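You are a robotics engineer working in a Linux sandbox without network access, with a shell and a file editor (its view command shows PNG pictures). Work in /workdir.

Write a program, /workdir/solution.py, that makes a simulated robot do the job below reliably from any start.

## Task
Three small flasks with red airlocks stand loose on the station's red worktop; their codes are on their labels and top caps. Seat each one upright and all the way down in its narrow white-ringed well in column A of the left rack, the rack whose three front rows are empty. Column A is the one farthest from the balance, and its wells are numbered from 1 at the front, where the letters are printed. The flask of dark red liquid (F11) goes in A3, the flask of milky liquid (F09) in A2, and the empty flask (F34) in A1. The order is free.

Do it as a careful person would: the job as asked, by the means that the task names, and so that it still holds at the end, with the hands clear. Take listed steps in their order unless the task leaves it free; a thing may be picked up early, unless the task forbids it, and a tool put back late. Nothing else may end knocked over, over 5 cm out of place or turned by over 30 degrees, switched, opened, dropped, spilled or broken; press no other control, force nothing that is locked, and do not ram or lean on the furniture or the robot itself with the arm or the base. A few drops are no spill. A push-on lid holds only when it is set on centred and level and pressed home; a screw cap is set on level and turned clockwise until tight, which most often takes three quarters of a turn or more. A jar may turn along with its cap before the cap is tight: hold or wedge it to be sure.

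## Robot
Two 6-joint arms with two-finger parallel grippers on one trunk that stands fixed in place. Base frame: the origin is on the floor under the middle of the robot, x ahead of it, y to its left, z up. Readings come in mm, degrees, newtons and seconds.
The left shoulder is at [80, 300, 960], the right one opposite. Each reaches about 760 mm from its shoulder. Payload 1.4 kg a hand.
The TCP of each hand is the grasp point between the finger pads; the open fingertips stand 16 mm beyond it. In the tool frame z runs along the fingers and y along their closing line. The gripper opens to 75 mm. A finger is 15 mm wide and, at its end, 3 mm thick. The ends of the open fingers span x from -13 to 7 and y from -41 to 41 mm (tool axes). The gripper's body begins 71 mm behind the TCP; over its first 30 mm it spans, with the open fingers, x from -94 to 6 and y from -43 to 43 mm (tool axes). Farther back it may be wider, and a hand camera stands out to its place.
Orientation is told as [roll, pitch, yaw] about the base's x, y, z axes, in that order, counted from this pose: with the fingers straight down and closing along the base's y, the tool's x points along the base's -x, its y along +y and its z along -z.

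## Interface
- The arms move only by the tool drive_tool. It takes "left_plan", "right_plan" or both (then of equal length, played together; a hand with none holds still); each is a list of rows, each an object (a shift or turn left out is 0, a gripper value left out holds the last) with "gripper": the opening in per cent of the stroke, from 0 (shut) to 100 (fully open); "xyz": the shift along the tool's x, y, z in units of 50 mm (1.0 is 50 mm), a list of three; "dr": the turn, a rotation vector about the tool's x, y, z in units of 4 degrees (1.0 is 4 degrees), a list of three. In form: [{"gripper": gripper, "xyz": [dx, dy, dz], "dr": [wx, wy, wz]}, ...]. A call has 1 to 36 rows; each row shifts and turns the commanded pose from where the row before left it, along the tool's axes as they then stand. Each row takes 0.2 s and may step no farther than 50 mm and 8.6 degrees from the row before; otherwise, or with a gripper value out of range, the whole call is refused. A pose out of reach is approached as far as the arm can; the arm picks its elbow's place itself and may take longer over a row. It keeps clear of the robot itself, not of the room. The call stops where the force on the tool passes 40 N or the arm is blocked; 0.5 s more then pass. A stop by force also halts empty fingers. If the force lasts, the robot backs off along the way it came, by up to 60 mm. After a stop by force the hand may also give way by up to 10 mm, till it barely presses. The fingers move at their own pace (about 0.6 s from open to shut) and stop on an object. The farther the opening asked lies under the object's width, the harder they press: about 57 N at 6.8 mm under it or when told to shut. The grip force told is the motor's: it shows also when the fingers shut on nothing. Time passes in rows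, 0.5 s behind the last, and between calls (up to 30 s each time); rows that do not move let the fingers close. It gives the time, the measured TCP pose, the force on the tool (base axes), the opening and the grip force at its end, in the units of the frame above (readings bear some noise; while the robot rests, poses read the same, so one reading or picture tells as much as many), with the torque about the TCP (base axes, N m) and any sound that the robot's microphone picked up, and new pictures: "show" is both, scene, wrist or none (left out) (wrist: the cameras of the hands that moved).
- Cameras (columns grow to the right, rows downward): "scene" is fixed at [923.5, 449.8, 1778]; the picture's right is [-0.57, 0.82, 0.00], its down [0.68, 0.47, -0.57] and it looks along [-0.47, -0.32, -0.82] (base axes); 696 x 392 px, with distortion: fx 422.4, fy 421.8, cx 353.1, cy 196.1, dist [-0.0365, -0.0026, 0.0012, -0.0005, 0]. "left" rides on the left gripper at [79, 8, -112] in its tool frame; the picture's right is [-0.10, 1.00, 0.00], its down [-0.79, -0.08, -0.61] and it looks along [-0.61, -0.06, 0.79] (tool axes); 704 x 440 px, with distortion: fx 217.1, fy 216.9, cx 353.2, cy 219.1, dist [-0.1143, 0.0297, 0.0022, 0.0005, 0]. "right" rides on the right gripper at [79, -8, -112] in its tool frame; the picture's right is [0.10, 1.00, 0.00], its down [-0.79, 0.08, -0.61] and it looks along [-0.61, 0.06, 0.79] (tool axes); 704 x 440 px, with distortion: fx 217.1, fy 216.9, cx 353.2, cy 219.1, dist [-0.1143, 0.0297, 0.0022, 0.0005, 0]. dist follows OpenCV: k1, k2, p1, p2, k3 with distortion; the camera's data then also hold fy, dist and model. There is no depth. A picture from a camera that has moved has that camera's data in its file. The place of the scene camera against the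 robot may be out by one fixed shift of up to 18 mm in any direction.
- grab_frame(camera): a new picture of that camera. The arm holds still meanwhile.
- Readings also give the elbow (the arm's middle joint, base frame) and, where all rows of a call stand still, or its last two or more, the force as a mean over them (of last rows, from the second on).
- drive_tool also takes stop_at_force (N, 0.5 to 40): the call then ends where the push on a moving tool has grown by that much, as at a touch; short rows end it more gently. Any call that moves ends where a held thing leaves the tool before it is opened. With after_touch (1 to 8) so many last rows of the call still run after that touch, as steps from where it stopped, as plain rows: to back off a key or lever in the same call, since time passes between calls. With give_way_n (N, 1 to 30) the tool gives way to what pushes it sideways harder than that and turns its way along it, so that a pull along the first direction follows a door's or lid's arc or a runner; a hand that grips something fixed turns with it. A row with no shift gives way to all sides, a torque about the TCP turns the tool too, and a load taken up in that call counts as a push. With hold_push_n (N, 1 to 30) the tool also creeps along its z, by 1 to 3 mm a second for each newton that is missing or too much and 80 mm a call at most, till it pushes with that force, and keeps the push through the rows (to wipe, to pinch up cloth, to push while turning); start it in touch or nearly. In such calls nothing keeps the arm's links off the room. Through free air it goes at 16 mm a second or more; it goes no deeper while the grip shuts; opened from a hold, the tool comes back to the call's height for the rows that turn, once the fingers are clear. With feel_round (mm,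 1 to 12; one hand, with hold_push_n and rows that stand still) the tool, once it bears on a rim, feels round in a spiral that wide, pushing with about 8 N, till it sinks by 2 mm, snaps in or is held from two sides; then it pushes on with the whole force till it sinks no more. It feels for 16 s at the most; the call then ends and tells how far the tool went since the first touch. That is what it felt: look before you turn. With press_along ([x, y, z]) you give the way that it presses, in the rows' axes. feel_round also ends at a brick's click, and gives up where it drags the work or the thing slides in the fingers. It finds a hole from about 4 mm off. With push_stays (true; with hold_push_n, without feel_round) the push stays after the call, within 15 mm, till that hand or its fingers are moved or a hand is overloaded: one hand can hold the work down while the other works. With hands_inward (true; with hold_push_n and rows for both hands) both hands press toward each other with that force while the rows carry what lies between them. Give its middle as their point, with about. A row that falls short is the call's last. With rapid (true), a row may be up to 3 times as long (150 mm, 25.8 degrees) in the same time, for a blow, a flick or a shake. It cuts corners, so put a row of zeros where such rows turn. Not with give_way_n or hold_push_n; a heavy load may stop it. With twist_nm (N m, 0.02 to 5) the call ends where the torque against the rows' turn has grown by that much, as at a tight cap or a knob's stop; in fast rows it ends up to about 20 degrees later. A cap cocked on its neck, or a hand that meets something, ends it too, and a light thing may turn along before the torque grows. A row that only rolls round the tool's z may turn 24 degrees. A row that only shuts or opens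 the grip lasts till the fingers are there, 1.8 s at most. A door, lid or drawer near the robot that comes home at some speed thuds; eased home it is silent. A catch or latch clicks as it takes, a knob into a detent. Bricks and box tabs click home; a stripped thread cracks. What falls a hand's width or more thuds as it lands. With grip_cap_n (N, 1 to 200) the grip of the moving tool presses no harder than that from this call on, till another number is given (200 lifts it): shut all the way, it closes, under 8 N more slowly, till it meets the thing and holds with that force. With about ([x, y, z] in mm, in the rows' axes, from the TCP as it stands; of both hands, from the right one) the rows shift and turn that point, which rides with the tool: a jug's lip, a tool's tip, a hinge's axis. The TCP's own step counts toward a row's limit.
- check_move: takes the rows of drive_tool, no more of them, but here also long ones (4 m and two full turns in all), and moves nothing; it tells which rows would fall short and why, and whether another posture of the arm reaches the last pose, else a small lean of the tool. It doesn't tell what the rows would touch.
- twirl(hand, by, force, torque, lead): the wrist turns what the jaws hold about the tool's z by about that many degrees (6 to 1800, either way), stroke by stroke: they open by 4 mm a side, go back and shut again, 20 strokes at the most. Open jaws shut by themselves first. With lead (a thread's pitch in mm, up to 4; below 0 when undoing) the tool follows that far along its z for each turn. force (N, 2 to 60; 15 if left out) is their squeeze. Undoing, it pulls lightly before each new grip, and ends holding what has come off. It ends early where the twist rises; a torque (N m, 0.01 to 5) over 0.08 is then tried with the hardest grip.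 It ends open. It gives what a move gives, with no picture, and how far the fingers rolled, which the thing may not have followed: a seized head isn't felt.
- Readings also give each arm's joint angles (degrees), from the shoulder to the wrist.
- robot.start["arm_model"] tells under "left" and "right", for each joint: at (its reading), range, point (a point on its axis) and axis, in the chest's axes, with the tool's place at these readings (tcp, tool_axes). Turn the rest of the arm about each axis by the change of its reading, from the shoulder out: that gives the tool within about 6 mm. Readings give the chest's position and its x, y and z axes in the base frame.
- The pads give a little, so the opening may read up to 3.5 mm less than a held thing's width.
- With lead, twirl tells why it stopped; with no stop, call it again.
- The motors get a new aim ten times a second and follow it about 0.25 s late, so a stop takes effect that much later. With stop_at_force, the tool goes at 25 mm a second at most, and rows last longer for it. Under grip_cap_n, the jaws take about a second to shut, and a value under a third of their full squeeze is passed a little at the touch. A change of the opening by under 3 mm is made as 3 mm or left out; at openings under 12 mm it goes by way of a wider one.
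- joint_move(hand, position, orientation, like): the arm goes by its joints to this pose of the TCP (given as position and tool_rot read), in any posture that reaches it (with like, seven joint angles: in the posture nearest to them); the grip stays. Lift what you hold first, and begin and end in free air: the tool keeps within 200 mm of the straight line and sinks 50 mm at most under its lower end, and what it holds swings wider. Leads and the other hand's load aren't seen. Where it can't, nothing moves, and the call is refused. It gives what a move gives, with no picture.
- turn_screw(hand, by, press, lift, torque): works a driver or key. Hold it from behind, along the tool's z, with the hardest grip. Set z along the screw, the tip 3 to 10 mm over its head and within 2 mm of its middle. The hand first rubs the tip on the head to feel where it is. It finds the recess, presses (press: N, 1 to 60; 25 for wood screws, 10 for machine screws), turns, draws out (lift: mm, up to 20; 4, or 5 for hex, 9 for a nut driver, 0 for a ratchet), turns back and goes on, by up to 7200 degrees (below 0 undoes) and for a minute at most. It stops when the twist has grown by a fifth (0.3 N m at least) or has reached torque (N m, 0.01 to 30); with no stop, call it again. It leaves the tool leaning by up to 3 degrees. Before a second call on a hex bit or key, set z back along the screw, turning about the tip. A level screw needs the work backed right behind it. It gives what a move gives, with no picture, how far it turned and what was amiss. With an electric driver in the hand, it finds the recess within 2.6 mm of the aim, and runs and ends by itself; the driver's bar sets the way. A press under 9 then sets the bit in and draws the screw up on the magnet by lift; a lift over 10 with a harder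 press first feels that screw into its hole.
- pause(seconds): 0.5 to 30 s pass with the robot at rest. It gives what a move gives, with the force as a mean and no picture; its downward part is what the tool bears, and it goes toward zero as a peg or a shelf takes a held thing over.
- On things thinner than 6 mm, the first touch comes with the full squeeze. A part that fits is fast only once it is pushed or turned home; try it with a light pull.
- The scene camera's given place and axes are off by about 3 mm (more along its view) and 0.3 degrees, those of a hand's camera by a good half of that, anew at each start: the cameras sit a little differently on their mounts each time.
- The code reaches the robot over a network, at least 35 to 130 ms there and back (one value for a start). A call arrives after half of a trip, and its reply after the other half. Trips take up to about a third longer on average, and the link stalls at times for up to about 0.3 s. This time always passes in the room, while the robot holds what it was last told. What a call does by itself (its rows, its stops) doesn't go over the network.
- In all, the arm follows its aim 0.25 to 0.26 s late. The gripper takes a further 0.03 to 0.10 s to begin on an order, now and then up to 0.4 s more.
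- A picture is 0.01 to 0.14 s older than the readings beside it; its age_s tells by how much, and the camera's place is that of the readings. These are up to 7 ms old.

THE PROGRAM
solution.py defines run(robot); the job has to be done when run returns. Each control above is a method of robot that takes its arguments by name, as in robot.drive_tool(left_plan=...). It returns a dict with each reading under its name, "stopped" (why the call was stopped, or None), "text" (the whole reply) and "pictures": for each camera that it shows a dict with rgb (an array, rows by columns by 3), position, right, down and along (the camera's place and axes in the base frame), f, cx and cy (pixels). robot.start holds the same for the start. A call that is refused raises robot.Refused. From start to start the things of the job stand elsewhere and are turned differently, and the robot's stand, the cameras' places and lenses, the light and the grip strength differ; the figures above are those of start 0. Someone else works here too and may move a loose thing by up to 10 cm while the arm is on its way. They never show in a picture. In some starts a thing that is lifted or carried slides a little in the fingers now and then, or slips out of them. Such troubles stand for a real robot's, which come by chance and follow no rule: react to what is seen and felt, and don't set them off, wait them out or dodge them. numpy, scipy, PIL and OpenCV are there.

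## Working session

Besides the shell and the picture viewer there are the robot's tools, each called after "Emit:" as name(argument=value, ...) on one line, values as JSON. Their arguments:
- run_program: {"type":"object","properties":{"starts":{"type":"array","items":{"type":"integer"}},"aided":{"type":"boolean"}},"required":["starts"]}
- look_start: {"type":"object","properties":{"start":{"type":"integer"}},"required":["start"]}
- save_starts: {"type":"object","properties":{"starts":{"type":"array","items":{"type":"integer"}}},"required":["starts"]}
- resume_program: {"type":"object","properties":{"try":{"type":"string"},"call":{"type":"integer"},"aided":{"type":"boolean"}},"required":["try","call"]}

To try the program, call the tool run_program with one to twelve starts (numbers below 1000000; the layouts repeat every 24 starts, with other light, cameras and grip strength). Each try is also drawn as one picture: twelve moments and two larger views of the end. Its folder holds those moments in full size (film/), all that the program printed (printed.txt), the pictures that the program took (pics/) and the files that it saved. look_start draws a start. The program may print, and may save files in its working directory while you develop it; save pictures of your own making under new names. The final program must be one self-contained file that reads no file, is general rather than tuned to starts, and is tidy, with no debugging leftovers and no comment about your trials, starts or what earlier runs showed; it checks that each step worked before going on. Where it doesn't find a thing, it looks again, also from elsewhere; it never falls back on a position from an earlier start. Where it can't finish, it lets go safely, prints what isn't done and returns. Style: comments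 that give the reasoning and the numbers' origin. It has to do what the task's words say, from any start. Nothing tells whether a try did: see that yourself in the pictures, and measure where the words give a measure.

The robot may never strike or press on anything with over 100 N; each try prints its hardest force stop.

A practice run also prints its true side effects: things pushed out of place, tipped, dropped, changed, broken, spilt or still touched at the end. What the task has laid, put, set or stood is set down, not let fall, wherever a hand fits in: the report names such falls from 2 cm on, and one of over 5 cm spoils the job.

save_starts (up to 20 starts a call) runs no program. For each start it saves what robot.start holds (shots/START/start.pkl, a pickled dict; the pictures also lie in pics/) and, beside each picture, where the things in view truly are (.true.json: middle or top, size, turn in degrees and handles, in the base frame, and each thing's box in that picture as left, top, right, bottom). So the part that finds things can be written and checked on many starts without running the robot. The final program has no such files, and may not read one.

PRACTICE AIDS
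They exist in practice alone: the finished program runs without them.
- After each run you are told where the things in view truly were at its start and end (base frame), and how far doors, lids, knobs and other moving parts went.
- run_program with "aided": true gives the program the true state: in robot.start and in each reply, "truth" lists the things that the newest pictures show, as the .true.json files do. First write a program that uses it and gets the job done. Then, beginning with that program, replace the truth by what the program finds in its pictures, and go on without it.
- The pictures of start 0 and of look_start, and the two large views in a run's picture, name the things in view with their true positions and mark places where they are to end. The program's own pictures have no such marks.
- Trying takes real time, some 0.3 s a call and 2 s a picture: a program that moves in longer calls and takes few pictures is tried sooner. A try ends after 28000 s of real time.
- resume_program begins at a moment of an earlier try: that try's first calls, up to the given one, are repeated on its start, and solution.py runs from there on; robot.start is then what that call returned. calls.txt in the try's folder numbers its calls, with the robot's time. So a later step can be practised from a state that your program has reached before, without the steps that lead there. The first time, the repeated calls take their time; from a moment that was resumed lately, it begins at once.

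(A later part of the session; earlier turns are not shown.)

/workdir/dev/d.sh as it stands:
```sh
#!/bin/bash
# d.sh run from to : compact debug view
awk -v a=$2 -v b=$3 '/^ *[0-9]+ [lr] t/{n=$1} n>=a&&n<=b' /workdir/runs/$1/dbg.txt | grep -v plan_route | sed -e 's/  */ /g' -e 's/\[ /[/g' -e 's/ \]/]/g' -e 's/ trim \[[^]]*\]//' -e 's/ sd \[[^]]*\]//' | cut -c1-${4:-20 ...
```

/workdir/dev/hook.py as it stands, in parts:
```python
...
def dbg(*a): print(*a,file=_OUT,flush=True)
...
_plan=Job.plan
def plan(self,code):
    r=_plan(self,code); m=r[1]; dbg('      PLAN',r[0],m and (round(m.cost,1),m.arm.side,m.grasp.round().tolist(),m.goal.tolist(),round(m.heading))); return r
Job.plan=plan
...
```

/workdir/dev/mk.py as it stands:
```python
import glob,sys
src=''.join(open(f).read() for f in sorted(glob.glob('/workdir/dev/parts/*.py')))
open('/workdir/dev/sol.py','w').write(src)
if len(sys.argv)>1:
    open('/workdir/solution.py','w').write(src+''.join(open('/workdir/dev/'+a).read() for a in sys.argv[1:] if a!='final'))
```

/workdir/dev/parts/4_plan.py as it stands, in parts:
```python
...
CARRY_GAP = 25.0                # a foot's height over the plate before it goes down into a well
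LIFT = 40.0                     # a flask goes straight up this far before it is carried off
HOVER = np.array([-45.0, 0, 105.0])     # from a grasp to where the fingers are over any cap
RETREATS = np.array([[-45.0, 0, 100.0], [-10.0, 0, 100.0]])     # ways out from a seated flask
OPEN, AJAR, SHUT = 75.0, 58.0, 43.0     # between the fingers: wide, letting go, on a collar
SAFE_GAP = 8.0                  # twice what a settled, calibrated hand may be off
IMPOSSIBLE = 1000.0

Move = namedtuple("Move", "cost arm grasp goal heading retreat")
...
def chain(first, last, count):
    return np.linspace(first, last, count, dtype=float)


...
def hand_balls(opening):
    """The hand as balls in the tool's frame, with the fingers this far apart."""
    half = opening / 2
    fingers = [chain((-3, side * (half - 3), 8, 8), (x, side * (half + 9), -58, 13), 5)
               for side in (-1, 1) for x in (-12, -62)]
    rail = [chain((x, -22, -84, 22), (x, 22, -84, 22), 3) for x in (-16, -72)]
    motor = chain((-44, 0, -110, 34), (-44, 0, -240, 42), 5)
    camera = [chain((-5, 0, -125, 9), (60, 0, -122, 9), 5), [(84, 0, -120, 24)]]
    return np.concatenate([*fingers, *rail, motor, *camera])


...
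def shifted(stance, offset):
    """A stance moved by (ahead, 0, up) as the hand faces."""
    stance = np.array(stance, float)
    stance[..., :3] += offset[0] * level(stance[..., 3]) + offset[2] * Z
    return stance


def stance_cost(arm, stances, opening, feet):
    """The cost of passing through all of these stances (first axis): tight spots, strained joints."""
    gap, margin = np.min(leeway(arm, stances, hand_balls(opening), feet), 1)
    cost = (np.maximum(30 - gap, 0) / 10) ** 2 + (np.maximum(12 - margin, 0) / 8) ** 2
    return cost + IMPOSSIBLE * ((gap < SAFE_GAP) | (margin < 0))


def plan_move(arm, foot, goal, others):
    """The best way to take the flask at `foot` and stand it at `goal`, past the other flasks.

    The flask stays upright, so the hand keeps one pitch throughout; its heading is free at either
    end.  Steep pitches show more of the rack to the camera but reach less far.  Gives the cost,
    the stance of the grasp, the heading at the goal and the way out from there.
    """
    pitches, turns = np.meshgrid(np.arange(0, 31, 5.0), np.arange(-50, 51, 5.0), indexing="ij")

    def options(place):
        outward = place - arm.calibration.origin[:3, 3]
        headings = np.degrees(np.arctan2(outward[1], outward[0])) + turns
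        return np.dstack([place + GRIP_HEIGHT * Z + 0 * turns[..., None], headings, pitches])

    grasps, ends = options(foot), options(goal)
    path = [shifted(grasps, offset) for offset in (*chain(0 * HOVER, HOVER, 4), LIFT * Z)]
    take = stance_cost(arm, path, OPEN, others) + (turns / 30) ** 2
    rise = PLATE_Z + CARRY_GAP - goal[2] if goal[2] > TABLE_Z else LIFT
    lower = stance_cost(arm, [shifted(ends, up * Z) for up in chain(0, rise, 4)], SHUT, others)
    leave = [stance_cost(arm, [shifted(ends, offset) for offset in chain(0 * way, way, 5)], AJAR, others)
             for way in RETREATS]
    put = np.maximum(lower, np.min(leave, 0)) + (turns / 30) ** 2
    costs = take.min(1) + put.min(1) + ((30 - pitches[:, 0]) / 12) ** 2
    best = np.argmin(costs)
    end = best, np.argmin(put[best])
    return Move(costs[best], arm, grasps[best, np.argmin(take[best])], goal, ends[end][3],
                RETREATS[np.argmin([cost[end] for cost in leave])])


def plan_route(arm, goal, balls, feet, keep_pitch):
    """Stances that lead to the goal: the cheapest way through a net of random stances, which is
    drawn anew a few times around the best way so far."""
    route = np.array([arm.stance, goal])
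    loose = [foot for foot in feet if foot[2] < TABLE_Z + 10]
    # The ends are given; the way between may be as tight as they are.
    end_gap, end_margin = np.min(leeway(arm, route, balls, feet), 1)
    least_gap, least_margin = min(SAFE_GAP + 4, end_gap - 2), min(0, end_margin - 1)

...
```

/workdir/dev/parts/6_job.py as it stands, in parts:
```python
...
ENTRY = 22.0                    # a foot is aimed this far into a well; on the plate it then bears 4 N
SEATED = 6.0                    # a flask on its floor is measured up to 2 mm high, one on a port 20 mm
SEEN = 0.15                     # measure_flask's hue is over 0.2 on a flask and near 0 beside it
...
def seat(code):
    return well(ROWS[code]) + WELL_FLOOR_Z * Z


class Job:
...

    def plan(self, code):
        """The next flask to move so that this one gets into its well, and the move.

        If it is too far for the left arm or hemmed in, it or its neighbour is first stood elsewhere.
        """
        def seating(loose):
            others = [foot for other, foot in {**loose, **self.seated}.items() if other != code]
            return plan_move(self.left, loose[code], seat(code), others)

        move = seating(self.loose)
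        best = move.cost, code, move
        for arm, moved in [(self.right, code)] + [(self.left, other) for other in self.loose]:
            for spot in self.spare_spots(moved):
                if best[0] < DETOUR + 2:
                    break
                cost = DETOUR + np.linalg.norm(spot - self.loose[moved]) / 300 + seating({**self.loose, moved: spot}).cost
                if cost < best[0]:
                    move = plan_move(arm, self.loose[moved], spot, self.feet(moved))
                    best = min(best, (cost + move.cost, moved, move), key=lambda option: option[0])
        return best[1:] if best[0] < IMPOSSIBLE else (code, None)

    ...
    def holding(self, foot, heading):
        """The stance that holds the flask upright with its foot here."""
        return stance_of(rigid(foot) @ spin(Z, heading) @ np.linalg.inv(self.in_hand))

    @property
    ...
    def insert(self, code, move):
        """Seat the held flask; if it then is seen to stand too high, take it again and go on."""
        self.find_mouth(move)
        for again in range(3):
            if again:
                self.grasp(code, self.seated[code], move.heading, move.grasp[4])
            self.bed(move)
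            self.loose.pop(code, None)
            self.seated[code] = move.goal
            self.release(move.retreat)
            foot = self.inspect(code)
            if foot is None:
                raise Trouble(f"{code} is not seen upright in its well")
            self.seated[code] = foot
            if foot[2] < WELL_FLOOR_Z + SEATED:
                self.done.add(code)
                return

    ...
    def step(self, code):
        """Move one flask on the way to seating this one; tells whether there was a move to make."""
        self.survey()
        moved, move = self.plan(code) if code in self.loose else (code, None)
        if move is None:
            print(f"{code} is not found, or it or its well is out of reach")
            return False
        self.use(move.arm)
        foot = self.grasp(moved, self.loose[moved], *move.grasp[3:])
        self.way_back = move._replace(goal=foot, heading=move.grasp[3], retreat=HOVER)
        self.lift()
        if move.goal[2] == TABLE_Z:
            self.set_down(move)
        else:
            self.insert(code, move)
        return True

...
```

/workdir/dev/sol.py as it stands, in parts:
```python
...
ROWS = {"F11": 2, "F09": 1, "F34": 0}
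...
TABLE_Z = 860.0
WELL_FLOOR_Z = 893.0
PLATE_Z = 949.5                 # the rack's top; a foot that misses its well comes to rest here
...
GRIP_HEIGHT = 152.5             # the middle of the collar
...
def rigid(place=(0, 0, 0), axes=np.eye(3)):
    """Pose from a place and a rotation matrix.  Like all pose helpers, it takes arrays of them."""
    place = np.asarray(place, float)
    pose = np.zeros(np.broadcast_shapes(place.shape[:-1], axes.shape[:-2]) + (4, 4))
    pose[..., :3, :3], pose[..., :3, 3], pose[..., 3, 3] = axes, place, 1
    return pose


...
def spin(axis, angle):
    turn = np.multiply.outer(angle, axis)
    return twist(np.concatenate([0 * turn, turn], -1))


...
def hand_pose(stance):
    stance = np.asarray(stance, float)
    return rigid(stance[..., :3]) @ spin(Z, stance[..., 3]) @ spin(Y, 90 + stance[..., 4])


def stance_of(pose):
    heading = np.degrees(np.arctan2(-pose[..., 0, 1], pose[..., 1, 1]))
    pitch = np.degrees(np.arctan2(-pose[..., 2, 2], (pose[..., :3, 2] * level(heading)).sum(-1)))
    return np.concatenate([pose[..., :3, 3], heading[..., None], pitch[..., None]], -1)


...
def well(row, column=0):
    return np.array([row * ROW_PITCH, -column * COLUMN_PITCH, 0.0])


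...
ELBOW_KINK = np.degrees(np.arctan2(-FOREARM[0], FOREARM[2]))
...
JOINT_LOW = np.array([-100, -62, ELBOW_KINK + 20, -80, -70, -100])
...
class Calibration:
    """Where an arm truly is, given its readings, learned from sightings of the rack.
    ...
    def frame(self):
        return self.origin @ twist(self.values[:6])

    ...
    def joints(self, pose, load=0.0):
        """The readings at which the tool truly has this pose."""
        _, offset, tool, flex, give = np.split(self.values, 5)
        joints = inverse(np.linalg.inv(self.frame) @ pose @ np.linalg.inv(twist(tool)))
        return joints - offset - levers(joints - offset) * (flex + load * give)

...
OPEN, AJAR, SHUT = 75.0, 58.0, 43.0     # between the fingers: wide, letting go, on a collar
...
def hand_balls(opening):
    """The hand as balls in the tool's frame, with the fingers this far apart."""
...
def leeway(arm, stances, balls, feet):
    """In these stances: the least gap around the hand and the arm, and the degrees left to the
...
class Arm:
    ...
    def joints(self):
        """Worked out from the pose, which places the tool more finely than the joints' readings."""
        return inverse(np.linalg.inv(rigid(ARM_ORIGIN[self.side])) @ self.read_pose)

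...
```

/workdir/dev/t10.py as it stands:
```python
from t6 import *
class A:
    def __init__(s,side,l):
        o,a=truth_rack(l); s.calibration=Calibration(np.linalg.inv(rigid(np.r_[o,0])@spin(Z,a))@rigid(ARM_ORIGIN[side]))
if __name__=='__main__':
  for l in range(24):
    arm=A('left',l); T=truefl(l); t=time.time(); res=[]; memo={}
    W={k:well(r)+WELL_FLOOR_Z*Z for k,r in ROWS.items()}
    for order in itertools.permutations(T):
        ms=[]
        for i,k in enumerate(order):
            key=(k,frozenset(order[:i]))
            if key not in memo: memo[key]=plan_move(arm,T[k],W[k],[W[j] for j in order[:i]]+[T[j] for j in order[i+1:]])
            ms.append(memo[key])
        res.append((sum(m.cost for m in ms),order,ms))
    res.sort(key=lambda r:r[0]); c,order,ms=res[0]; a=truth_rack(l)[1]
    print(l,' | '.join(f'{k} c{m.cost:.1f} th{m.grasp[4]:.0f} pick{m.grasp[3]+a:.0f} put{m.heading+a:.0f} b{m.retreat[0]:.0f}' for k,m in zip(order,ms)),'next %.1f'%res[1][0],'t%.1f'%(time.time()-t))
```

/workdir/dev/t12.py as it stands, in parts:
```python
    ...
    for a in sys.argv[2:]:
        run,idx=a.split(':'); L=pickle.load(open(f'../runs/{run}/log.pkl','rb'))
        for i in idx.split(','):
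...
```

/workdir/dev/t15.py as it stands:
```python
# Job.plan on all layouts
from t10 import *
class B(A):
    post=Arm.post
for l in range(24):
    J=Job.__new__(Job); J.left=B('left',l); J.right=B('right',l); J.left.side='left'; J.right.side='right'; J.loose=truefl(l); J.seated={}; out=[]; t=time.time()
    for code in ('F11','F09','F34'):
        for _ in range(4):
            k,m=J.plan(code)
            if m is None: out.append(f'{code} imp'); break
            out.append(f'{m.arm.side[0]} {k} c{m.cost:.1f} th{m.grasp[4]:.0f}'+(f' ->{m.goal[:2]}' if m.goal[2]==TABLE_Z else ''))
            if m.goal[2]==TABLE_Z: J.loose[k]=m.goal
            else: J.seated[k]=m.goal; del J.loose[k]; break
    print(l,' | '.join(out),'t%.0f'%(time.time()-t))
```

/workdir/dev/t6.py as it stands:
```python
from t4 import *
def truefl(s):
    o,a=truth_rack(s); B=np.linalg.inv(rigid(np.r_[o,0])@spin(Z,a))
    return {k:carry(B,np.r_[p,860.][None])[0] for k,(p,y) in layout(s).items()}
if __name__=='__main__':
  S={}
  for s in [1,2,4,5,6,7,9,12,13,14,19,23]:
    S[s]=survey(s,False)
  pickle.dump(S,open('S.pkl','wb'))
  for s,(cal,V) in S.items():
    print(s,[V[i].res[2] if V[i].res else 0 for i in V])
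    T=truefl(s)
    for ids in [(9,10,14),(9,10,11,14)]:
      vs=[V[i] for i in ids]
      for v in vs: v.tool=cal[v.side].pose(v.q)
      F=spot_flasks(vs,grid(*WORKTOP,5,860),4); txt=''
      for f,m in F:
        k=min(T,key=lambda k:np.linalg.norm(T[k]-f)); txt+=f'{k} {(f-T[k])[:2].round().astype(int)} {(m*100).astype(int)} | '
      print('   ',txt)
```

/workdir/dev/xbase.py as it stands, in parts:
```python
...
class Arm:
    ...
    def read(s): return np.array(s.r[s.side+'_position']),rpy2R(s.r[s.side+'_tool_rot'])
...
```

View /workdir/runs/024_start1021/film.png

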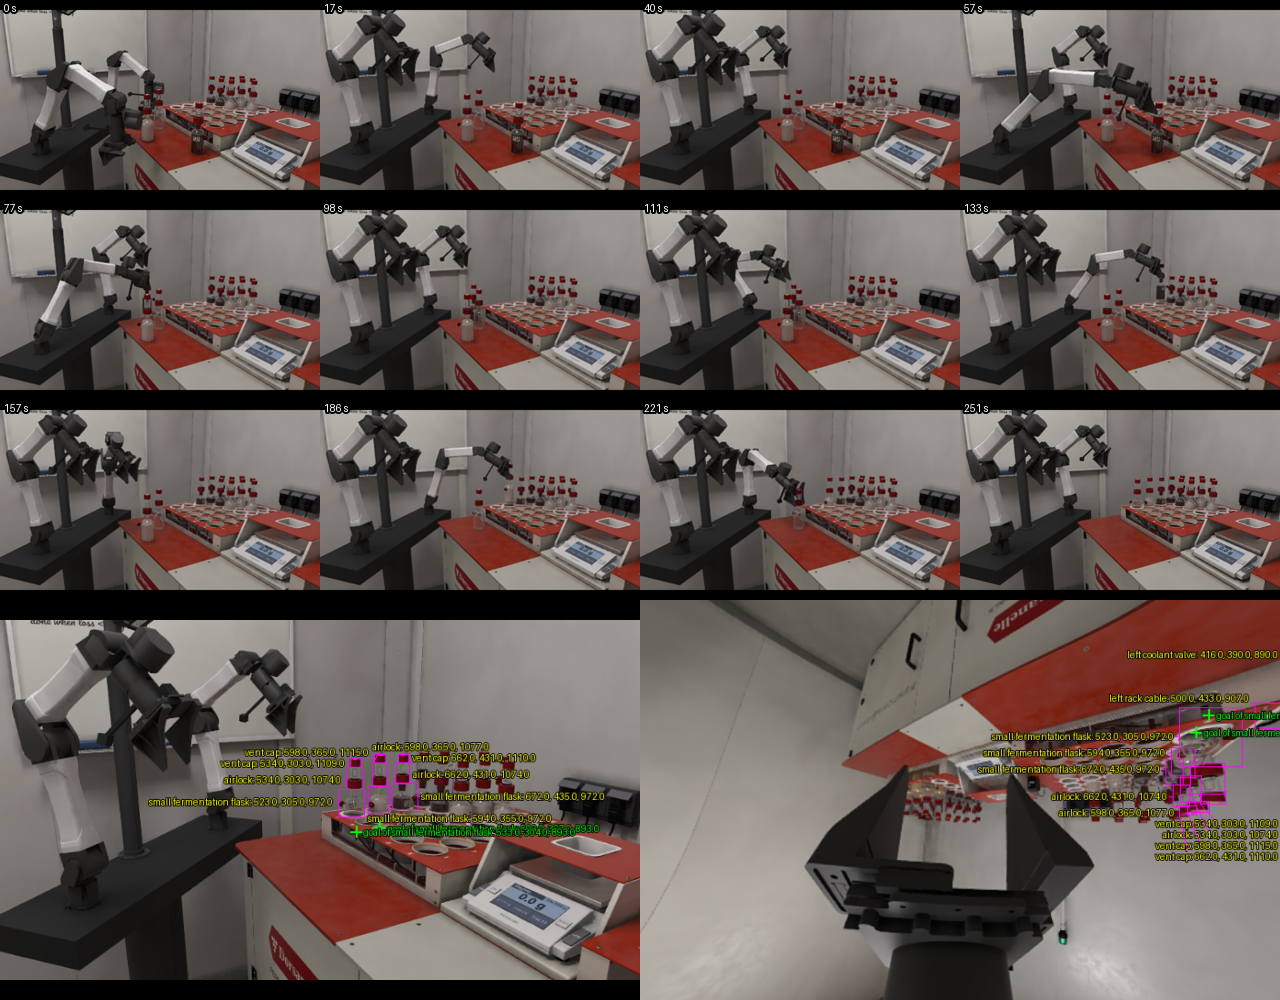

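```bash
cd /workdir/dev; cp -r parts parts_v3; cat > t20.py <<'EOF'
from t10 import *
arm=A('left',23); T=truefl(23); print(T, arm.calibration.origin[:3,3])
for code in ('F11','F09'):
  w=well(ROWS[code]); o=w-arm.calibration.origin[:3,3]; h=np.degrees(np.arctan2(o[1],o[0])); print(code,np.hypot(*o[:2]),h)
  for gp in (0,5,10,15,20):
    ih=spin(Y,-90-gp)@rigid(-GRIP_HEIGHT*Z); out=[]
    for lean in ((15,20,25,30,35) if code=='F11' else (0,5,10,15,20)):
        txt=f'L{lean}:'
        for dz in (22,-15):
            s=stance_of(rigid(w+(PLATE_Z+dz)*Z)@spin(Z,h)@spin(Y,-lean)@np.linalg.inv(ih))
            q=arm.calibration.joints(hand_pose(s)); g,m=leeway(arm,s,hand_balls(SHUT),[] if code=='F11' else [well(2)+WELL_FLOOR_Z*Z])
            txt+=f' b{q[2]-ELBOW_KINK:.0f} g{g:.0f}'
        out.append(txt)
    print(' gp',gp,' | '.join(out))
EOF
python t20.py
```

```text
{'F34': array([-236.,   48.,  860.]), 'F11': array([-198., -345.,  860.]), 'F09': array([-300.,  -71.,  860.])} [-632.   62.  960.]
F11 812.369374115002 -4.377067977053937
 gp 0 L15: b0 g33 b0 g-4 | L20: b15 g21 b24 g-16 | L25: b29 g9 b34 g-28 | L30: b37 g-3 b39 g-40 | L35: b41 g-15 b42 g-52
 gp 5 L15: b0 g42 b0 g5 | L20: b9 g29 b23 g-8 | L25: b30 g16 b35 g-21 | L30: b39 g3 b42 g-34 | L35: b45 g-10 b46 g-47
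 gp 10 L15: b0 g51 b0 g14 | L20: b0 g38 b18 g1 | L25: b27 g24 b34 g-13 | L30: b39 g10 b43 g-27 | L35: b46 g-4 b49 g-41
 gp 15 L15: b0 g61 b0 g24 | L20: b0 g47 b0 g10 | L25: b22 g33 b32 g-4 | L30: b38 g18 b43 g-19 | L35: b47 g3 b50 g-34
 gp 20 L15: b0 g72 b0 g35 | L20: b0 g57 b0 g20 | L25: b10 g42 b26 g5 | L30: b34 g27 b41 g-10 | L35: b46 g11 b50 g-26
F09 723.6608321582701 -4.914869584760369
 gp 0 L0: b21 g57 b34 g30 | L5: b41 g56 b48 g19 | L10: b53 g45 b58 g8 | L15: b62 g33 b66 g-4 | L20: b69 g21 b72 g-16
 gp 5 L0: b0 g57 b23 g40 | L5: b33 g66 b42 g29 | L10: b48 g54 b55 g17 | L15: b59 g42 b64 g5 | L20: b67 g29 b71 g-8
 gp 10 L0: b0 g57 b0 g52 | L5: b20 g70 b34 g40 | L10: b41 g64 b50 g27 | L15: b55 g51 b61 g14 | L20: b65 g38 b69 g1
 gp 15 L0: b0 g57 b0 g57 | L5: b0 g70 b21 g51 | L10: b32 g75 b43 g38 | L15: b49 g61 b56 g24 | L20: b61 g47 b67 g10
 gp 20 L0: b0 g57 b0 g56 | L5: b0 g70 b0 g63 | L10: b16 g83 b33 g49 | L15: b41 g72 b50 g35 | L20: b56 g58 b62 g21
```

Emit:
look_start(start=23)

```text
time_s: 0.0
left_position: [380.4, 406.7, 889.6]
left_tool_rot: [-0.4, -0.3, -0.7]
left_ft_force: [0.5, -0.3, -0.8]
left_wrist_torque: [-0.03, -0.01, 0.03]
left_width: 74.9
left_gripper_force: 0.2
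left_joint angles: [-16.4, 26.0, 0.0, 93.2, 60.7, 89.6, -17.1]
left_elbow: [189.9, 337.8, 1197.2]
right_position: [398.6, -299.9, 885.7]
right_tool_rot: [-0.4, -0.4, 0.5]
right_ft_force: [0.2, 0.4, -0.6]
right_wrist_torque: [-0.01, 0.02, -0.01]
right_width: 74.9
right_gripper_force: 0.1
right_joint angles: [0.2, 26.6, 0.0, 93.2, 59.8, 90.4, -0.3]
right_elbow: [198.0, -299.0, 1195.9]
chest position: [0.1, 0.0, 959.9]
chest axes: [[1.0, 0.0, 0.0], [0.0, 1.0, 0.0], [0.0, 0.0, 1.0]]
pictures: runs/025_start23/pics/000_scene.png, runs/025_start23/pics/000_right.png, runs/025_start23/pics/000_left.png
```

```bash
cd /workdir; python - <<'EOF'
p='/workdir/dev/parts/4_plan.py'; s=open(p).read()
a=s.index('def plan_move('); b=s.index('def plan_route(')
s=s[:a]+'''def carrying(arm, in_hand, foot, heading):
    """The stance that holds a flask with its foot here, and the flask's lean.

    It is upright, unless the arm reaches only with the flask's top leaning toward it.
    """
    leans = np.arange(0, 31.0)
    poses = (rigid(foot) @ spin(Z, heading))[..., None, :, :] @ spin(Y, -leans) @ np.linalg.inv(in_hand)[..., None, :, :]
    least = np.argmax(arm.calibration.joints(poses)[..., 2] > JOINT_LOW[2], -1)
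    return stance_of(np.take_along_axis(poses, least[..., None, None, None], -3)[..., 0, :, :]), leans[least]


def plan_move(arm, foot, goal, others):
    """The best way to take the flask at `foot` and bring it to `goal`, past the other flasks.

    The hand's pitch on the flask is chosen once; its heading is free at either end.  Steep pitches
    show more of the rack to the camera but reach less far, and from 40 degrees on the gripper's
    slides touch the vent cap.
    """
    pitches, turns = np.meshgrid(np.arange(5, 31, 5.0), np.arange(-50, 51, 5.0), indexing="ij")

    def headings(place):
        outward = place - arm.calibration.origin[:3, 3]
        return np.degrees(np.arctan2(outward[1], outward[0])) + turns

    grasps = np.dstack([foot + GRIP_HEIGHT * Z + 0 * turns[..., None], headings(foot), pitches])
    path = [shifted(grasps, offset) for offset in (*chain(0 * HOVER, HOVER, 4), LIFT * Z)]
    take = stance_cost(arm, path, OPEN, others) + (turns / 30) ** 2
    in_hand = spin(Y, -90 - pitches) @ rigid(-GRIP_HEIGHT * Z)
    rise = PLATE_Z + CARRY_GAP - goal[2] if goal[2] > TABLE_Z else LIFT
    (above, first_lean), (ends, last_lean) = (carrying(arm, in_hand, goal + up * Z, headings(goal)) for up in (rise, 0))
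    lower = stance_cost(arm, chain(above, ends, 4), SHUT, others)
    leave = [stance_cost(arm, [shifted(ends, offset) for offset in chain(0 * way, way, 5)], AJAR, others)
             for way in RETREATS]
    put = (np.maximum(lower, np.min(leave, 0)) + (turns / 30) ** 2 + first_lean / 2
           + IMPOSSIBLE * (last_lean > (MOUTH_LEAN if goal[2] > WELL_FLOOR_Z else 2)))
    costs = take.min(1) + put.min(1) + ((30 - pitches[:, 0]) / 12) ** 2
    best = np.argmin(costs)
    end = best, np.argmin(put[best])
    return Move(costs[best], arm, grasps[best, np.argmin(take[best])], goal, ends[end][3],
                RETREATS[np.argmin([cost[end] for cost in leave])])


'''+s[b:]
s=s.replace('''IMPOSSIBLE = 1000.0
''','''MOUTH_LEAN = 24.0               # the most at which a 58 mm body passes a 64 mm mouth
IMPOSSIBLE = 1000.0
''')
s=s.replace("[(84, 0, -120, 24)]","[(84, 0, -120, 16)]")
open(p,'w').write(s)
p='/workdir/dev/parts/6_job.py'; s=open(p).read()
s=s.replace('''    def plan(self, code):
        """The next flask to move so that this one gets into its well, and the move.
''','''    def plan(self, code, goal):
        """The next flask to move so that this one gets to its goal, and the move; or None.
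''')
s=s.replace("return plan_move(self.left, loose[code], seat(code), others)","return plan_move(self.left, loose[code], goal, others)")
s=s.replace("return best[1:] if best[0] < IMPOSSIBLE else (code, None)","return best[1:] if best[0] < IMPOSSIBLE else None")
s=s.replace('''        """The stance that holds the flask upright with its foot here."""
        return stance_of(rigid(foot) @ spin(Z, heading) @ np.linalg.inv(self.in_hand))
''','''        return carrying(self.arm, self.in_hand, foot, heading)[0]
''')
s=s.replace('''        moved, move = self.plan(code) if code in self.loose else (code, None)
        if move is None:
            print(f"{code} is not found, or it or its well is out of reach")
            return False
''','''        # Where the hand cannot follow a flask to the floor of its well, it leans the flask into
        # the mouth, from where the flask rights itself and slides home.
        plan = code in self.loose and (self.plan(code, seat(code)) or self.plan(code, seat(code) + SLIDE * Z))
        if not plan:
            print(f"{code} is not found, or it or its well is out of reach")
            return False
        moved, move = plan
''')
s=s.replace("            self.seated[code] = move.goal\n","            self.seated[code] = seat(code)\n")
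s=s.replace('''SEATED = 6.0 ''','''SLIDE = 40.0                    # how far a flask is from the floor when it leans in a well's mouth
SEATED = 6.0 ''')
open(p,'w').write(s)
p='/workdir/dev/hook.py'; s=open(p).read()
s=s.replace('''def plan(self,code):
    r=_plan(self,code); m=r[1]; dbg('      PLAN',r[0],m and''','''def plan(self,code,goal):
    r=_plan(self,code,goal); m=r and r[1]; dbg('      PLAN',r[0] if r else code,m and''')
open(p,'w').write(s)
p='/workdir/dev/t15.py'; s=open(p).read()
s=s.replace("k,m=J.plan(code)","k,m=J.plan(code,seat(code)) or J.plan(code,seat(code)+SLIDE*Z) or (0,None)").replace("J.seated[k]=m.goal;","J.seated[k]=seat(k);").replace("for l in range(24):","for l in map(int,sys.argv[1:]) if sys.argv[1:] else range(24):")
s=s.replace("if m.goal[2]==TABLE_Z else ''","if m.goal[2]==TABLE_Z else ' slide'*int(m.goal[2]>900)")
open(p,'w').write(s)
EOF
cd dev; python mk.py; python t15.py 0 4 9 10 13 23
```

```text
0 l F11 c0.8 th25 | l F09 c0.0 th30 | l F34 c0.0 th30 t0
4 r F11 c0.0 th30 ->[-180.  -90.] | l F11 c1.0 th25 | l F09 c0.0 th30 | l F34 c0.5 th30 t1
9 l F11 c4.3 th10 | l F09 c0.0 th30 | l F34 c0.0 th30 t0
10 l F11 c2.2 th15 | l F09 c0.0 th30 | l F34 c0.0 th30 t0
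13 r F11 c1.8 th15 ->[-130. -290.] | l F11 c0.6 th25 | l F09 c0.0 th30 | l F34 c0.0 th30 t4
23 l F34 c0.1 th30 ->[-230. -190.] | l F11 c18.2 th20 slide | l F09 c9.7 th10 | l F34 c0.7 th20 t19
```

```bash
cd /workdir; python dev/mk.py hook.py
```

```text
(no output)
```

Emit:
run_program(starts=[23], aided=true)

```text
start 23: the program ran to its end; ended at 185 s after 116 calls; force stops 0; side effects: none; picture: runs/026_start23/film.png
truly, at the start (base frame, mm): small fermentation flask middle [493.0, -96.0, 939.0], turned -173.0 degrees; small fermentation flask middle [396.0, 157.0, 939.0], turned 23.0 degrees; small fermentation flask middle [461.0, 296.0, 939.0], turned 152.0 degrees; left rack well A1 top [692.0, 238.0, 893.0], turned -90.0 degrees; airlock middle [456.0, 286.0, 1041.0], turned 152.0 degrees; vent cap middle [456.0, 286.0, 1076.0], turned 152.0 degrees; airlock middle [494.0, -107.0, 1041.0], turned -173.0 degrees; airlock middle [392.0, 167.0, 1044.0], turned 23.0 degrees; vent cap middle [494.0, -107.0, 1077.0], turned -173.0 degrees; left coolant valve middle [670.0, 382.0, 890.0], turned to 0.0 degrees (shut 0.0, open 90.0); vent cap middle [392.0, 167.0, 1082.0], turned 23.0 degrees; balance test key middle [683.0, -491.0, 928.0], slid to -0.0 (shut 0.0, open 2.0); balance log key middle [680.0, -520.0, 916.0], slid to -0.0 (shut 0.0, open 2.0); left rack cable middle [760.0, 352.0, 907.0]; balance middle [795.0, -410.0, 920.0], turned -90.0 degrees
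truly, at the end (base frame, mm): small fermentation flask middle [493.0, -96.0, 939.0], turned -173.0 degrees; small fermentation flask middle [789.0, 229.0, 972.0], turned 47.0 degrees; small fermentation flask middle [699.0, 249.0, 972.0], turned 149.0 degrees; left rack well A1 top [692.0, 238.0, 893.0], turned -90.0 degrees; vent cap middle [494.0, -107.0, 1077.0], turned -173.0 degrees; airlock middle [494.0, -107.0, 1041.0], turned -173.0 degrees; vent cap middle [693.0, 240.0, 1109.0], turned 149.0 degrees; airlock middle [693.0, 240.0, 1074.0], turned 149.0 degrees
truly, parts that move: left coolant valve turns from 0 (shut) to 90 (open) degrees: 0 at the start, 0 to 0 on the way, 0 at the end; balance test key slides from 0 (shut) to 2 (open) mm: -0 at the start, -0 to -0 on the way, -0 at the end; balance log key slides from 0 (shut) to 2 (open) mm: -0 at the start, -0 to -0 on the way, -0 at the end
F11 is not found, or it or its well is out of reach
NOT DONE: F11 in A3
F09 is seated in A2
F34 is seated in A1
```

```bash
cd /workdir; python dev/ev.py '026*'; grep -n "PLAN" runs/026_start23/dbg.txt | cut -c1-150; dev/d.sh 026_start23 30 70 200 | grep -v "^ rack\|spot_fl\|body_col\|survey\|grasp"; cat > dev/t21.py <<'EOF'
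from t10 import *
import pickle
L=pickle.load(open(f'../runs/{sys.argv[1]}/log.pkl','rb')); e=L[int(sys.argv[2])]
arm=A('left',23); arm.calibration=Calibration(e['origin']); arm.calibration.values=e['values']; print(e['values'].reshape(5,6), arm.calibration.frame[:3,3])
for code in ('F11',):
  w=well(ROWS[code]); o=w-arm.calibration.origin[:3,3]; h=np.degrees(np.arctan2(o[1],o[0])); print(code,np.hypot(*o[:2]),h)
  for gp in (5,10,15,20,25):
    ih=spin(Y,-90-gp)@rigid(-GRIP_HEIGHT*Z); txt=''
    for dz in (25,-16.5):
        s,lean=carrying(arm,ih,w+(PLATE_Z+dz)*Z,h); txt+=f' lean {lean} {s.round()} {np.round(leeway(arm,s,hand_balls(SHUT),[]))}'
    print(gp,txt,[np.round(leeway(arm,shifted(s,r),hand_balls(AJAR),[])) for r in RETREATS])
EOF
cd dev; python t21.py 026_start23 25
```

```text
026_start23 looks 9 grasplooks 7 enter 4 gap [31, 34] minhue 0.21 z [894.0, 892.3] F11- F11- F09- F09l F34l
57:      PLAN F11 None
58:      PLAN F11 None
104:      PLAN F09 None
105:      PLAN F09 (np.float64(11.5), 'left', [-300.0, -72.0, 1012.0, -20.0, 10.0], [89.0, 0.0, 933.0], 1)
191:      PLAN F34 (np.float64(2.5), 'left', [-236.0, 48.0, 1012.0, -1.0, 15.0], [0.0, 0.0, 893.0], -5)
 TRUE [-236.3 48.5 859.5] [-300.5 -70.8 859.5] [-197.5 -344.9 859.5]
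 plan_look [-454.0, -378.0, 1196.0, -18.0, 20.0]
 TRUE [-197.5 -344.9 859.5] [-300.5 -70.8 859.5]
 plan_look [-348.0, -209.0, 1164.0, 6.0, 34.0]
 TRUE [-300.5 -70.8 859.5] [-197.5 -344.9 859.5] [-236.3 48.5 859.5]
 PLAN F09 None
 PLAN F09 (np.float64(11.5), 'left', [-300.0, -72.0, 1012.0, -20.0, 10.0], [89.0, 0.0, 933.0], 1)
 TRUE [-300.5 -70.8 859.5] [-236.3 48.5 859.5] [-197.5 -344.9 859.5]
 measure_flask [-309.6 -68.6 862.3] change [2.4 0.3 2.3 0. 0. -0.] share 0.28
 TRUE [-300.5 -70.8 859.5] [-236.3 48.5 859.5] [-197.5 -344.9 859.5]
 measure_flask [-302. -71.7 865.] change [8.3 -0.3 2.7 0. 0. -0.] share 0.33
 TRUE [-300.5 -70.8 859.5] [-236.3 48.5 859.5] [-197.5 -344.9 859.5]
 measure_flask [-302.1 -70.3 860.1] change [-0.6 1.3 -4.9 0. 0. -0.] share 0.33
 TRUE [-300.5 -70.8 859.5] [-236.3 48.5 859.5] [-197.5 -344.9 859.5]
 measure_flask [-301.6 -70.8 859.] change [0.6 -0.3 -1.1 0. 0. -0.] share 0.31
 56 l t97 step/lift n7 at [-301.3 -70.1 902.8] h-20 p9.8 miss [0.5 0.1 2.8] lag 41 e [0. -0.2 -0.3 0.4 0.1 0.1] w42.5
 57 l t98 step/lift/check_hold n1 at [-301.4 -70. 903.1] h-20 p9.8 miss [0.3 0.2 3.1] lag 41 e [0. -0.3 -0.4 0.5 0.1 0.1] w42.5
 TRUE-model: foot [1.8 0.9 0.4] collar [2.6 1. 0.4] tilt [0.1 -0.] foot at [-299.5 -69.8 903.5] IH [0.4 1. 1.4]
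 measure_flask [-301.5 -70.3 903.1] change [0. -0.3 0. 0. 0. -0.] share 0.21
 58 l t104 step/insert/find_mouth/travel n24 at [82.6 3.1 969.1] h1 p0.6 miss [-3.4 3.1 -5.5] lag 55 e [0.1 1.8 -4. 3.8 0.1 0.4] w42.5
 59 l t104 step/insert/find_mouth/travel n1 at [88.9 1.5 982.] h1 p-1.7 miss [2.9 1.5 7.4] lag 48 e [0.1 1.2 -3.4 1.6 0.1 0.3] w42.5
 60 l t105 step/insert/find_mouth/travel n1 at [90. 1.5 985.2] h1 p-2.1 miss [4. 1.4 10.6] lag 45 e [0.1 1.3 -3.9 1.6 0.1 0.2] w42.5
 61 l t106 step/insert/find_mouth/travel n1 at [88.8 1.8 980.7] h1 p-1.6 miss [2.9 1.8 6.2] lag 49 e [0.1 1.3 -3.3 1.5 0.1 0.3] w42.5
 62 l t107 step/insert/find_mouth/travel n1 at [88.6 2. 980.6] h1 p-1.5 miss [2.6 2. 6.] lag 49 e [0.1 1.4 -3.6 1.8 0.1 0.3] w42.5
 63 l t108 step/insert/find_mouth/travel n1 at [88.6 2. 980.5] h1 p-1.5 miss [2.6 2. 5.9] lag 49 e [0.1 1.4 -3.6 1.8 0.1 0.3] w42.5
 64 l t108 step/insert/find_mouth/check_hold n1 at [88.6 2. 980.4] h1 p-1.5 miss [2.6 2. 5.8] lag 49 e [0.1 1.4 -3.5 1.7 0.1 0.3] w42.5
 TRUE-model: foot [-10. -2.2 0.6] collar [-9.4 -1.1 0.8] tilt [-11.1 0.2] foot at [78.6 -0.3 981.] IH [0.2 -1.4 -10.4]
 measure_flask [88.6 1.7 980.7] change [0. -0.3 0.3 0. -0. 0.] share 0.25
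 65 l t111 step/insert/find_mouth/enter n9 at [91.8 -0.2 948.1] h1 p-0.9 miss [5.8 -0.2 20.6] lag 24 e [-0. -1.6 1.2 -2.5 -0.2 0.2] w42.5
 66 l t114 step/insert/find_mouth/enter n11 at [92.7 -1.4 938.7] h1 p0.5 miss [9.7 -1.5 11.2] lag 29 e [0. 0.4 -0.9 -2.1 0.2 -0.] w42.5
 67 l t117 step/insert/find_mouth/enter n15 at [90.2 -1.1 937.4] h1 p0.4 miss [9.2 -1.1 9.8] lag 44 e [0.1 -0.2 0.8 -3.2 0.4 -0.] w42.5
 68 l t118 step/insert/bed/lower n4 at [92.4 -0.5 938.6] h1 p0.4 miss [5.4 -0.5 9.6] lag 43 e [0.1 0. -0.6 -1. 0.3 -0.2] w42.5
 69 l t120 step/insert/bed/lower n4 at [88. -1.1 927.] h1 p1.7 miss [0.9 -1.1 -2.1] lag 4 e [0.1 -0.3 1.4 -1.3 0.4 -0.3] w42.5
 70 l t121 step/insert/bed/lower/check_hold n1 at [87.7 -0. 925.9] h1 p1.8 miss [0.7 -0. -3.1] lag 3 e [0.2 -0.4 1.6 -1.4 0.4 -0.3] w42.5
 TRUE-model: foot [1.5 0.3 5.] collar [-5.2 0.8 3.8] tilt [-10.7 0.5] foot at [89.2 0.3 930.9] IH [-2.8 0.1 -6.5]
 measure_flask [87.8 -0. 925.2] change [0. -0. -0.7 -0. -0. 0.] share 0.23
[[-12.1   4.8  -0.9   0.2  -0.1  -0.6]
 [ -0.1  -0.4  -1.6  -4.8  -0.2  -0.5]
 [  1.    0.1  -4.8   0.3  -0.2  -0.5]
 [  0.    1.1   1.2  -0.4   2.   -0. ]
 [  0.    0.    0.    0.    0.    0. ]] [-657.    61.5  959.1]
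F11 824.7661778383911 -3.9512030694224323
5  lean 0.0 [ 178.    0. 1127.   -4.    5.] [ 47. -19.] lean 0.0 [ 178.    0. 1086.   -4.    5.] [ 47. -19.] [array([107., -19.]), array([ 78., -19.])]
10  lean 0.0 [ 178.   -0. 1127.   -4.   10.] [ 46. -19.] lean 30.0 [ 102.    5. 1065.   -4.  -20.] [-20.   1.] [array([80., 18.]), array([ 80., -19.])]
15  lean 0.0 [ 178.   -0. 1127.   -4.   15.] [ 46. -19.] lean 0.0 [ 178.   -0. 1086.   -4.   15.] [ 46. -19.] [array([106., -19.]), array([ 77., -19.])]
20  lean 0.0 [ 178.    0. 1127.   -4.   20.] [ 46. -19.] lean 0.0 [ 178.    0. 1086.   -4.   20.] [ 46. -19.] [array([105., -19.]), array([ 77., -19.])]
25  lean 0.0 [ 178.    0. 1127.   -4.   25.] [ 46. -19.] lean 0.0 [ 178.    0. 1086.   -4.   25.] [ 46. -19.] [array([105., -19.]), array([ 76., -19.])]
```

```bash
cd /workdir/dev; cat > t22.py <<'EOF'
from t10 import *
import pickle,glob
for run in sys.argv[1:]:
    L=pickle.load(open(f'../runs/{run}/log.pkl','rb')); l=int(run.split('start')[1])%24
    true=A('left',l).calibration.origin[:3,3]; last=None; out=[]
    for i,e in enumerate(L):
        if e['side']!='left': continue
        if last is None or np.abs(e['values']-last).max()>1e-9:
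            last=e['values']; c=Calibration(e['origin']); c.values=last; out.append(f"{i}:{(c.frame[:3,3]-true).round().astype(int)}".replace(' ',',').replace(',,',','))
    print(run,*out[1:]); print(last.reshape(5,6)[1:4].round(1).tolist())
EOF
python t22.py 026_start23 024_start1015 024_start1016 024_start1018; grep " rack " ../runs/026_start23/dbg.txt | sed 's/  */ /g' | head -20;  cd ..; dev/d.sh 026_start23 4 30 100 | grep -v "travel\|TRUE\|spot\|body\|rack"
```

```text
026_start23 8:[-11,-5,,1] 12:[-21,-1,,4] 16:[-24,,0,,4] 22:[-25,-1,-1] 26:[-27,-1,,0] 29:[-30,-1,,0] 33:[-30,,0,,0] 36:[-29,-1,-1] 39:[-29,-2,,0] 49:[-26,-3,,1] 53:[-24,-3,,0] 80:[-24,-3,,0] 83:[-24,-3,,0] 89:[-25,-3,,1] 102:[-26,-4,-1] 112:[-26,-3,,0]
[[-0.1, 0.0, -0.6, -5.7, -0.0, -0.4], [0.2, 2.1, -6.8, 0.4, -0.2, -0.7], [-0.0, 1.0, 1.5, -1.2, 3.5, -0.2]]
024_start1015 8:[-10,-3,,1] 11:[-2,2,1] 15:[-2,1,1] 18:[0,2,2] 21:[,2,-2,0] 25:[,2,-2,0] 43:[,2,-1,0] 47:[,2,-2,-1] 52:[,2,-2,-2] 55:[,1,-2,-2] 59:[,2,-2,-2] 63:[,2,-2,-1] 66:[,2,-2,-1] 69:[,2,-2,-1] 73:[,2,-1,-1] 77:[,2,-1,-1] 81:[,2,-1,-1] 86:[,1,-1,-1] 89:[,1,-1,-2] 93:[,1,-1,-1] 96:[,1,-1,-2] 99:[,2,-1,-1] 102:[,2,-1,-1] 106:[,2,-1,-1] 110:[,2,-1,-1] 114:[,2,-1,-1] 119:[,2,-1,-1]
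[[-0.4, -0.4, 0.2, 0.3, 1.2, -1.7], [0.8, 0.7, -2.3, -0.2, -0.2, -1.8], [0.0, 1.6, 0.2, 0.4, 2.4, 0.0]]
024_start1016 8:[-2,5,0] 11:[-5,5,1] 15:[-4,2,1] 18:[-3,4,3] 21:[-1,2,1] 25:[0,2,0] 52:[0,2,1] 56:[0,2,1] 61:[0,2,1] 64:[0,2,0] 68:[0,1,0] 73:[0,1,0] 76:[,0,1,-1] 79:[,0,1,-1] 86:[,0,1,-1] 90:[,0,1,-2] 96:[,0,2,-2] 100:[,0,1,-2] 103:[,0,1,-2] 107:[,0,1,-1] 110:[,0,1,-1] 113:[,0,2,-1] 117:[-1,1,-2] 120:[,0,1,-2] 124:[,0,1,-2] 129:[,0,1,-2]
[[0.3, 0.1, 0.3, -0.8, 2.3, 0.1], [0.9, 0.1, -3.2, -0.1, -0.1, 0.1], [-0.0, 1.1, 0.5, 0.5, 2.9, -0.0]]
024_start1018 7:[-6,0,0] 10:[0,1,0] 14:[0,0,0] 17:[-1,-2,3] 21:[,0,-4,1] 25:[-1,-2,1] 28:[-2,-1,1] 49:[-2,-1,0] 52:[-1,-3,0] 55:[,0,-3,-2] 58:[,0,-2,-2] 61:[-1,-2,-2] 64:[-1,-1,-2] 68:[-1,-1,-2] 72:[-1,-1,-2] 76:[-1,-1,-2] 81:[-1,-1,-2] 84:[-1,-1,-2] 87:[,0,-1,-2] 91:[,0,-2,-2] 94:[,0,-2,-2] 102:[,0,-2,-2] 106:[,0,-2,-2] 110:[,0,-2,-2] 115:[,0,-2,-2]
[[-0.3, 0.2, -1.0, 1.6, -0.2, -0.6], [-0.6, 2.5, -0.5, -0.2, -0.0, -1.0], [0.0, 1.0, 0.6, 0.7, 3.6, 0.0]]
 rack n533 innov [ 7.7 -2.2 4.2 0.1 0.5 -0. ] sd [0.7 1.2 1.2 0.2 0.1 0.1]
 rack n423 innov [ 1.2 -1. -2.6 0.2 0. 0.1] sd [0.6 0.8 0.9 0.2 0.1 0. ]
 rack None
 rack n337 innov [ 2.3 3.2 0.8 -0.9 0.6 1. ] sd [1.3 2.5 1.8 0.3 0.2 0.1]
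 rack n361 innov [-1.7 -2.4 -1. -0.1 0. -0.3] sd [1.9 4.3 2.9 0.4 0.2 0.1]
 rack n485 innov [ 0.4 -4.1 1.5 -0.3 0.1 0.1] sd [1.3 3.1 1.8 0.3 0.2 0.1]
 rack n297 innov [ 0.1 -0.1 -0.5 -0.1 -0.2 0. ] sd [1.6 3. 2.8 0.3 0.2 0.1]
 rack n297 innov [ 3.9 -2.8 1.3 -0.1 -0.3 1. ] sd [1.7 2.8 3.4 0.3 0.2 0.1]
 rack n462 innov [-0.4 -2.2 -1.6 0.1 0.1 0.2] sd [1.1 3. 1.7 0.3 0.2 0.1]
 rack None
 rack None
 rack n122 innov [ -4.5 -12.1 70. -0. -0.4 -0.2] sd [11. 21.5 68.1 3.3 0.2 0.6]
 rack n144 innov [-2.5 16.5 34.9 2.6 -0.3 0.3] sd [ 1.7 15.6 9.4 2.4 0.2 0.4]
 rack None
 rack None
 rack None
 rack None
 rack n491 innov [ 0.2 -0.5 -0.2 -0. -0.1 -0.2] sd [1.3 2.8 1.7 0.3 0.2 0.1]
 rack n378 innov [-1.6 -0.9 0.2 -0.1 -0.2 0.1] sd [1.6 4. 2.2 0.4 0.2 0.1]
 rack None
 4 l t9 start n13 at [308.7 381.7 1203.7] h18 p46.9 miss [1.8 -1.1 3.7] lag 3 e [-0.4 -0.1 -0.3 -0.6
 5 l t11 start n6 at [319.8 299.3 1195.8] h-0 p49.2 miss [-0.2 -0.7 -4.2] lag 2 e [0.2 0.4 0.2 0.5 0
 6 l t12 start n1 at [320.4 300.4 1196.9] h-0 p48.8 miss [0.4 0.4 -3.1] lag 3 e [0.3 0.3 0.2 0.2 0.3
 7 l t12 start n1 at [320.5 300.1 1197.] h-0 p48.8 miss [0.5 0.1 -3.] lag 3 e [0.1 0.4 0.2 0.3 0.2 0
 8 l t13 start n1 at [320.5 300.1 1197.1] h-0 p48.8 miss [0.5 0.1 -2.9] lag 3 e [0.1 0.4 0.1 0.3 0.2
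 12 l t19 start n1 at [-215. 28.3 1203.6] h-4 p33.2 miss [0.4 1.4 1.9] lag 2 e [0.2 0.3 -0.8 0.4 -0.
 16 l t23 start n1 at [-116.9 16.5 1168.7] h-4 p23.8 miss [0.4 -0.5 -0.5] lag 2 e [-0.1 -0.1 0.3 -0.
 plan_look [-454.0, -120.0, 1163.0, -2.0, 36.0]
 19 l t28 step/survey n1 at [-453. -121.2 1161.1] h-2 p35.6 miss [0.6 -1.2 -1.6] lag 3 e [0.1 -0.1 0
 plan_look [-306.0, 51.0, 1158.0, -32.0, 32.0]
 22 l t33 step/survey n1 at [-307.7 50.2 1156.8] h-32 p32.4 miss [-1.1 -2.1 -1.1] lag 3 e [-0.2 -0.4
 plan_look [-416.0, -22.0, 1193.0, -19.0, 27.0]
 26 l t38 step/survey n1 at [-416.9 -21.8 1194.] h-19 p26.6 miss [-1.1 -0.6 0.6] lag 1 e [-0.2 -0.2 
 PLAN F11 None
 PLAN F11 None
 plan_look [-361.0, -89.0, 1200.0, -13.0, 43.0]
 29 l t50 step/survey n1 at [-360.8 -87.9 1199.3] h-13 p42.8 miss [0.3 1.4 -0.3] lag 2 e [0.2 0.1 -0
 plan_look [-306.0, 127.0, 1156.0, -40.0, 30.0]
```

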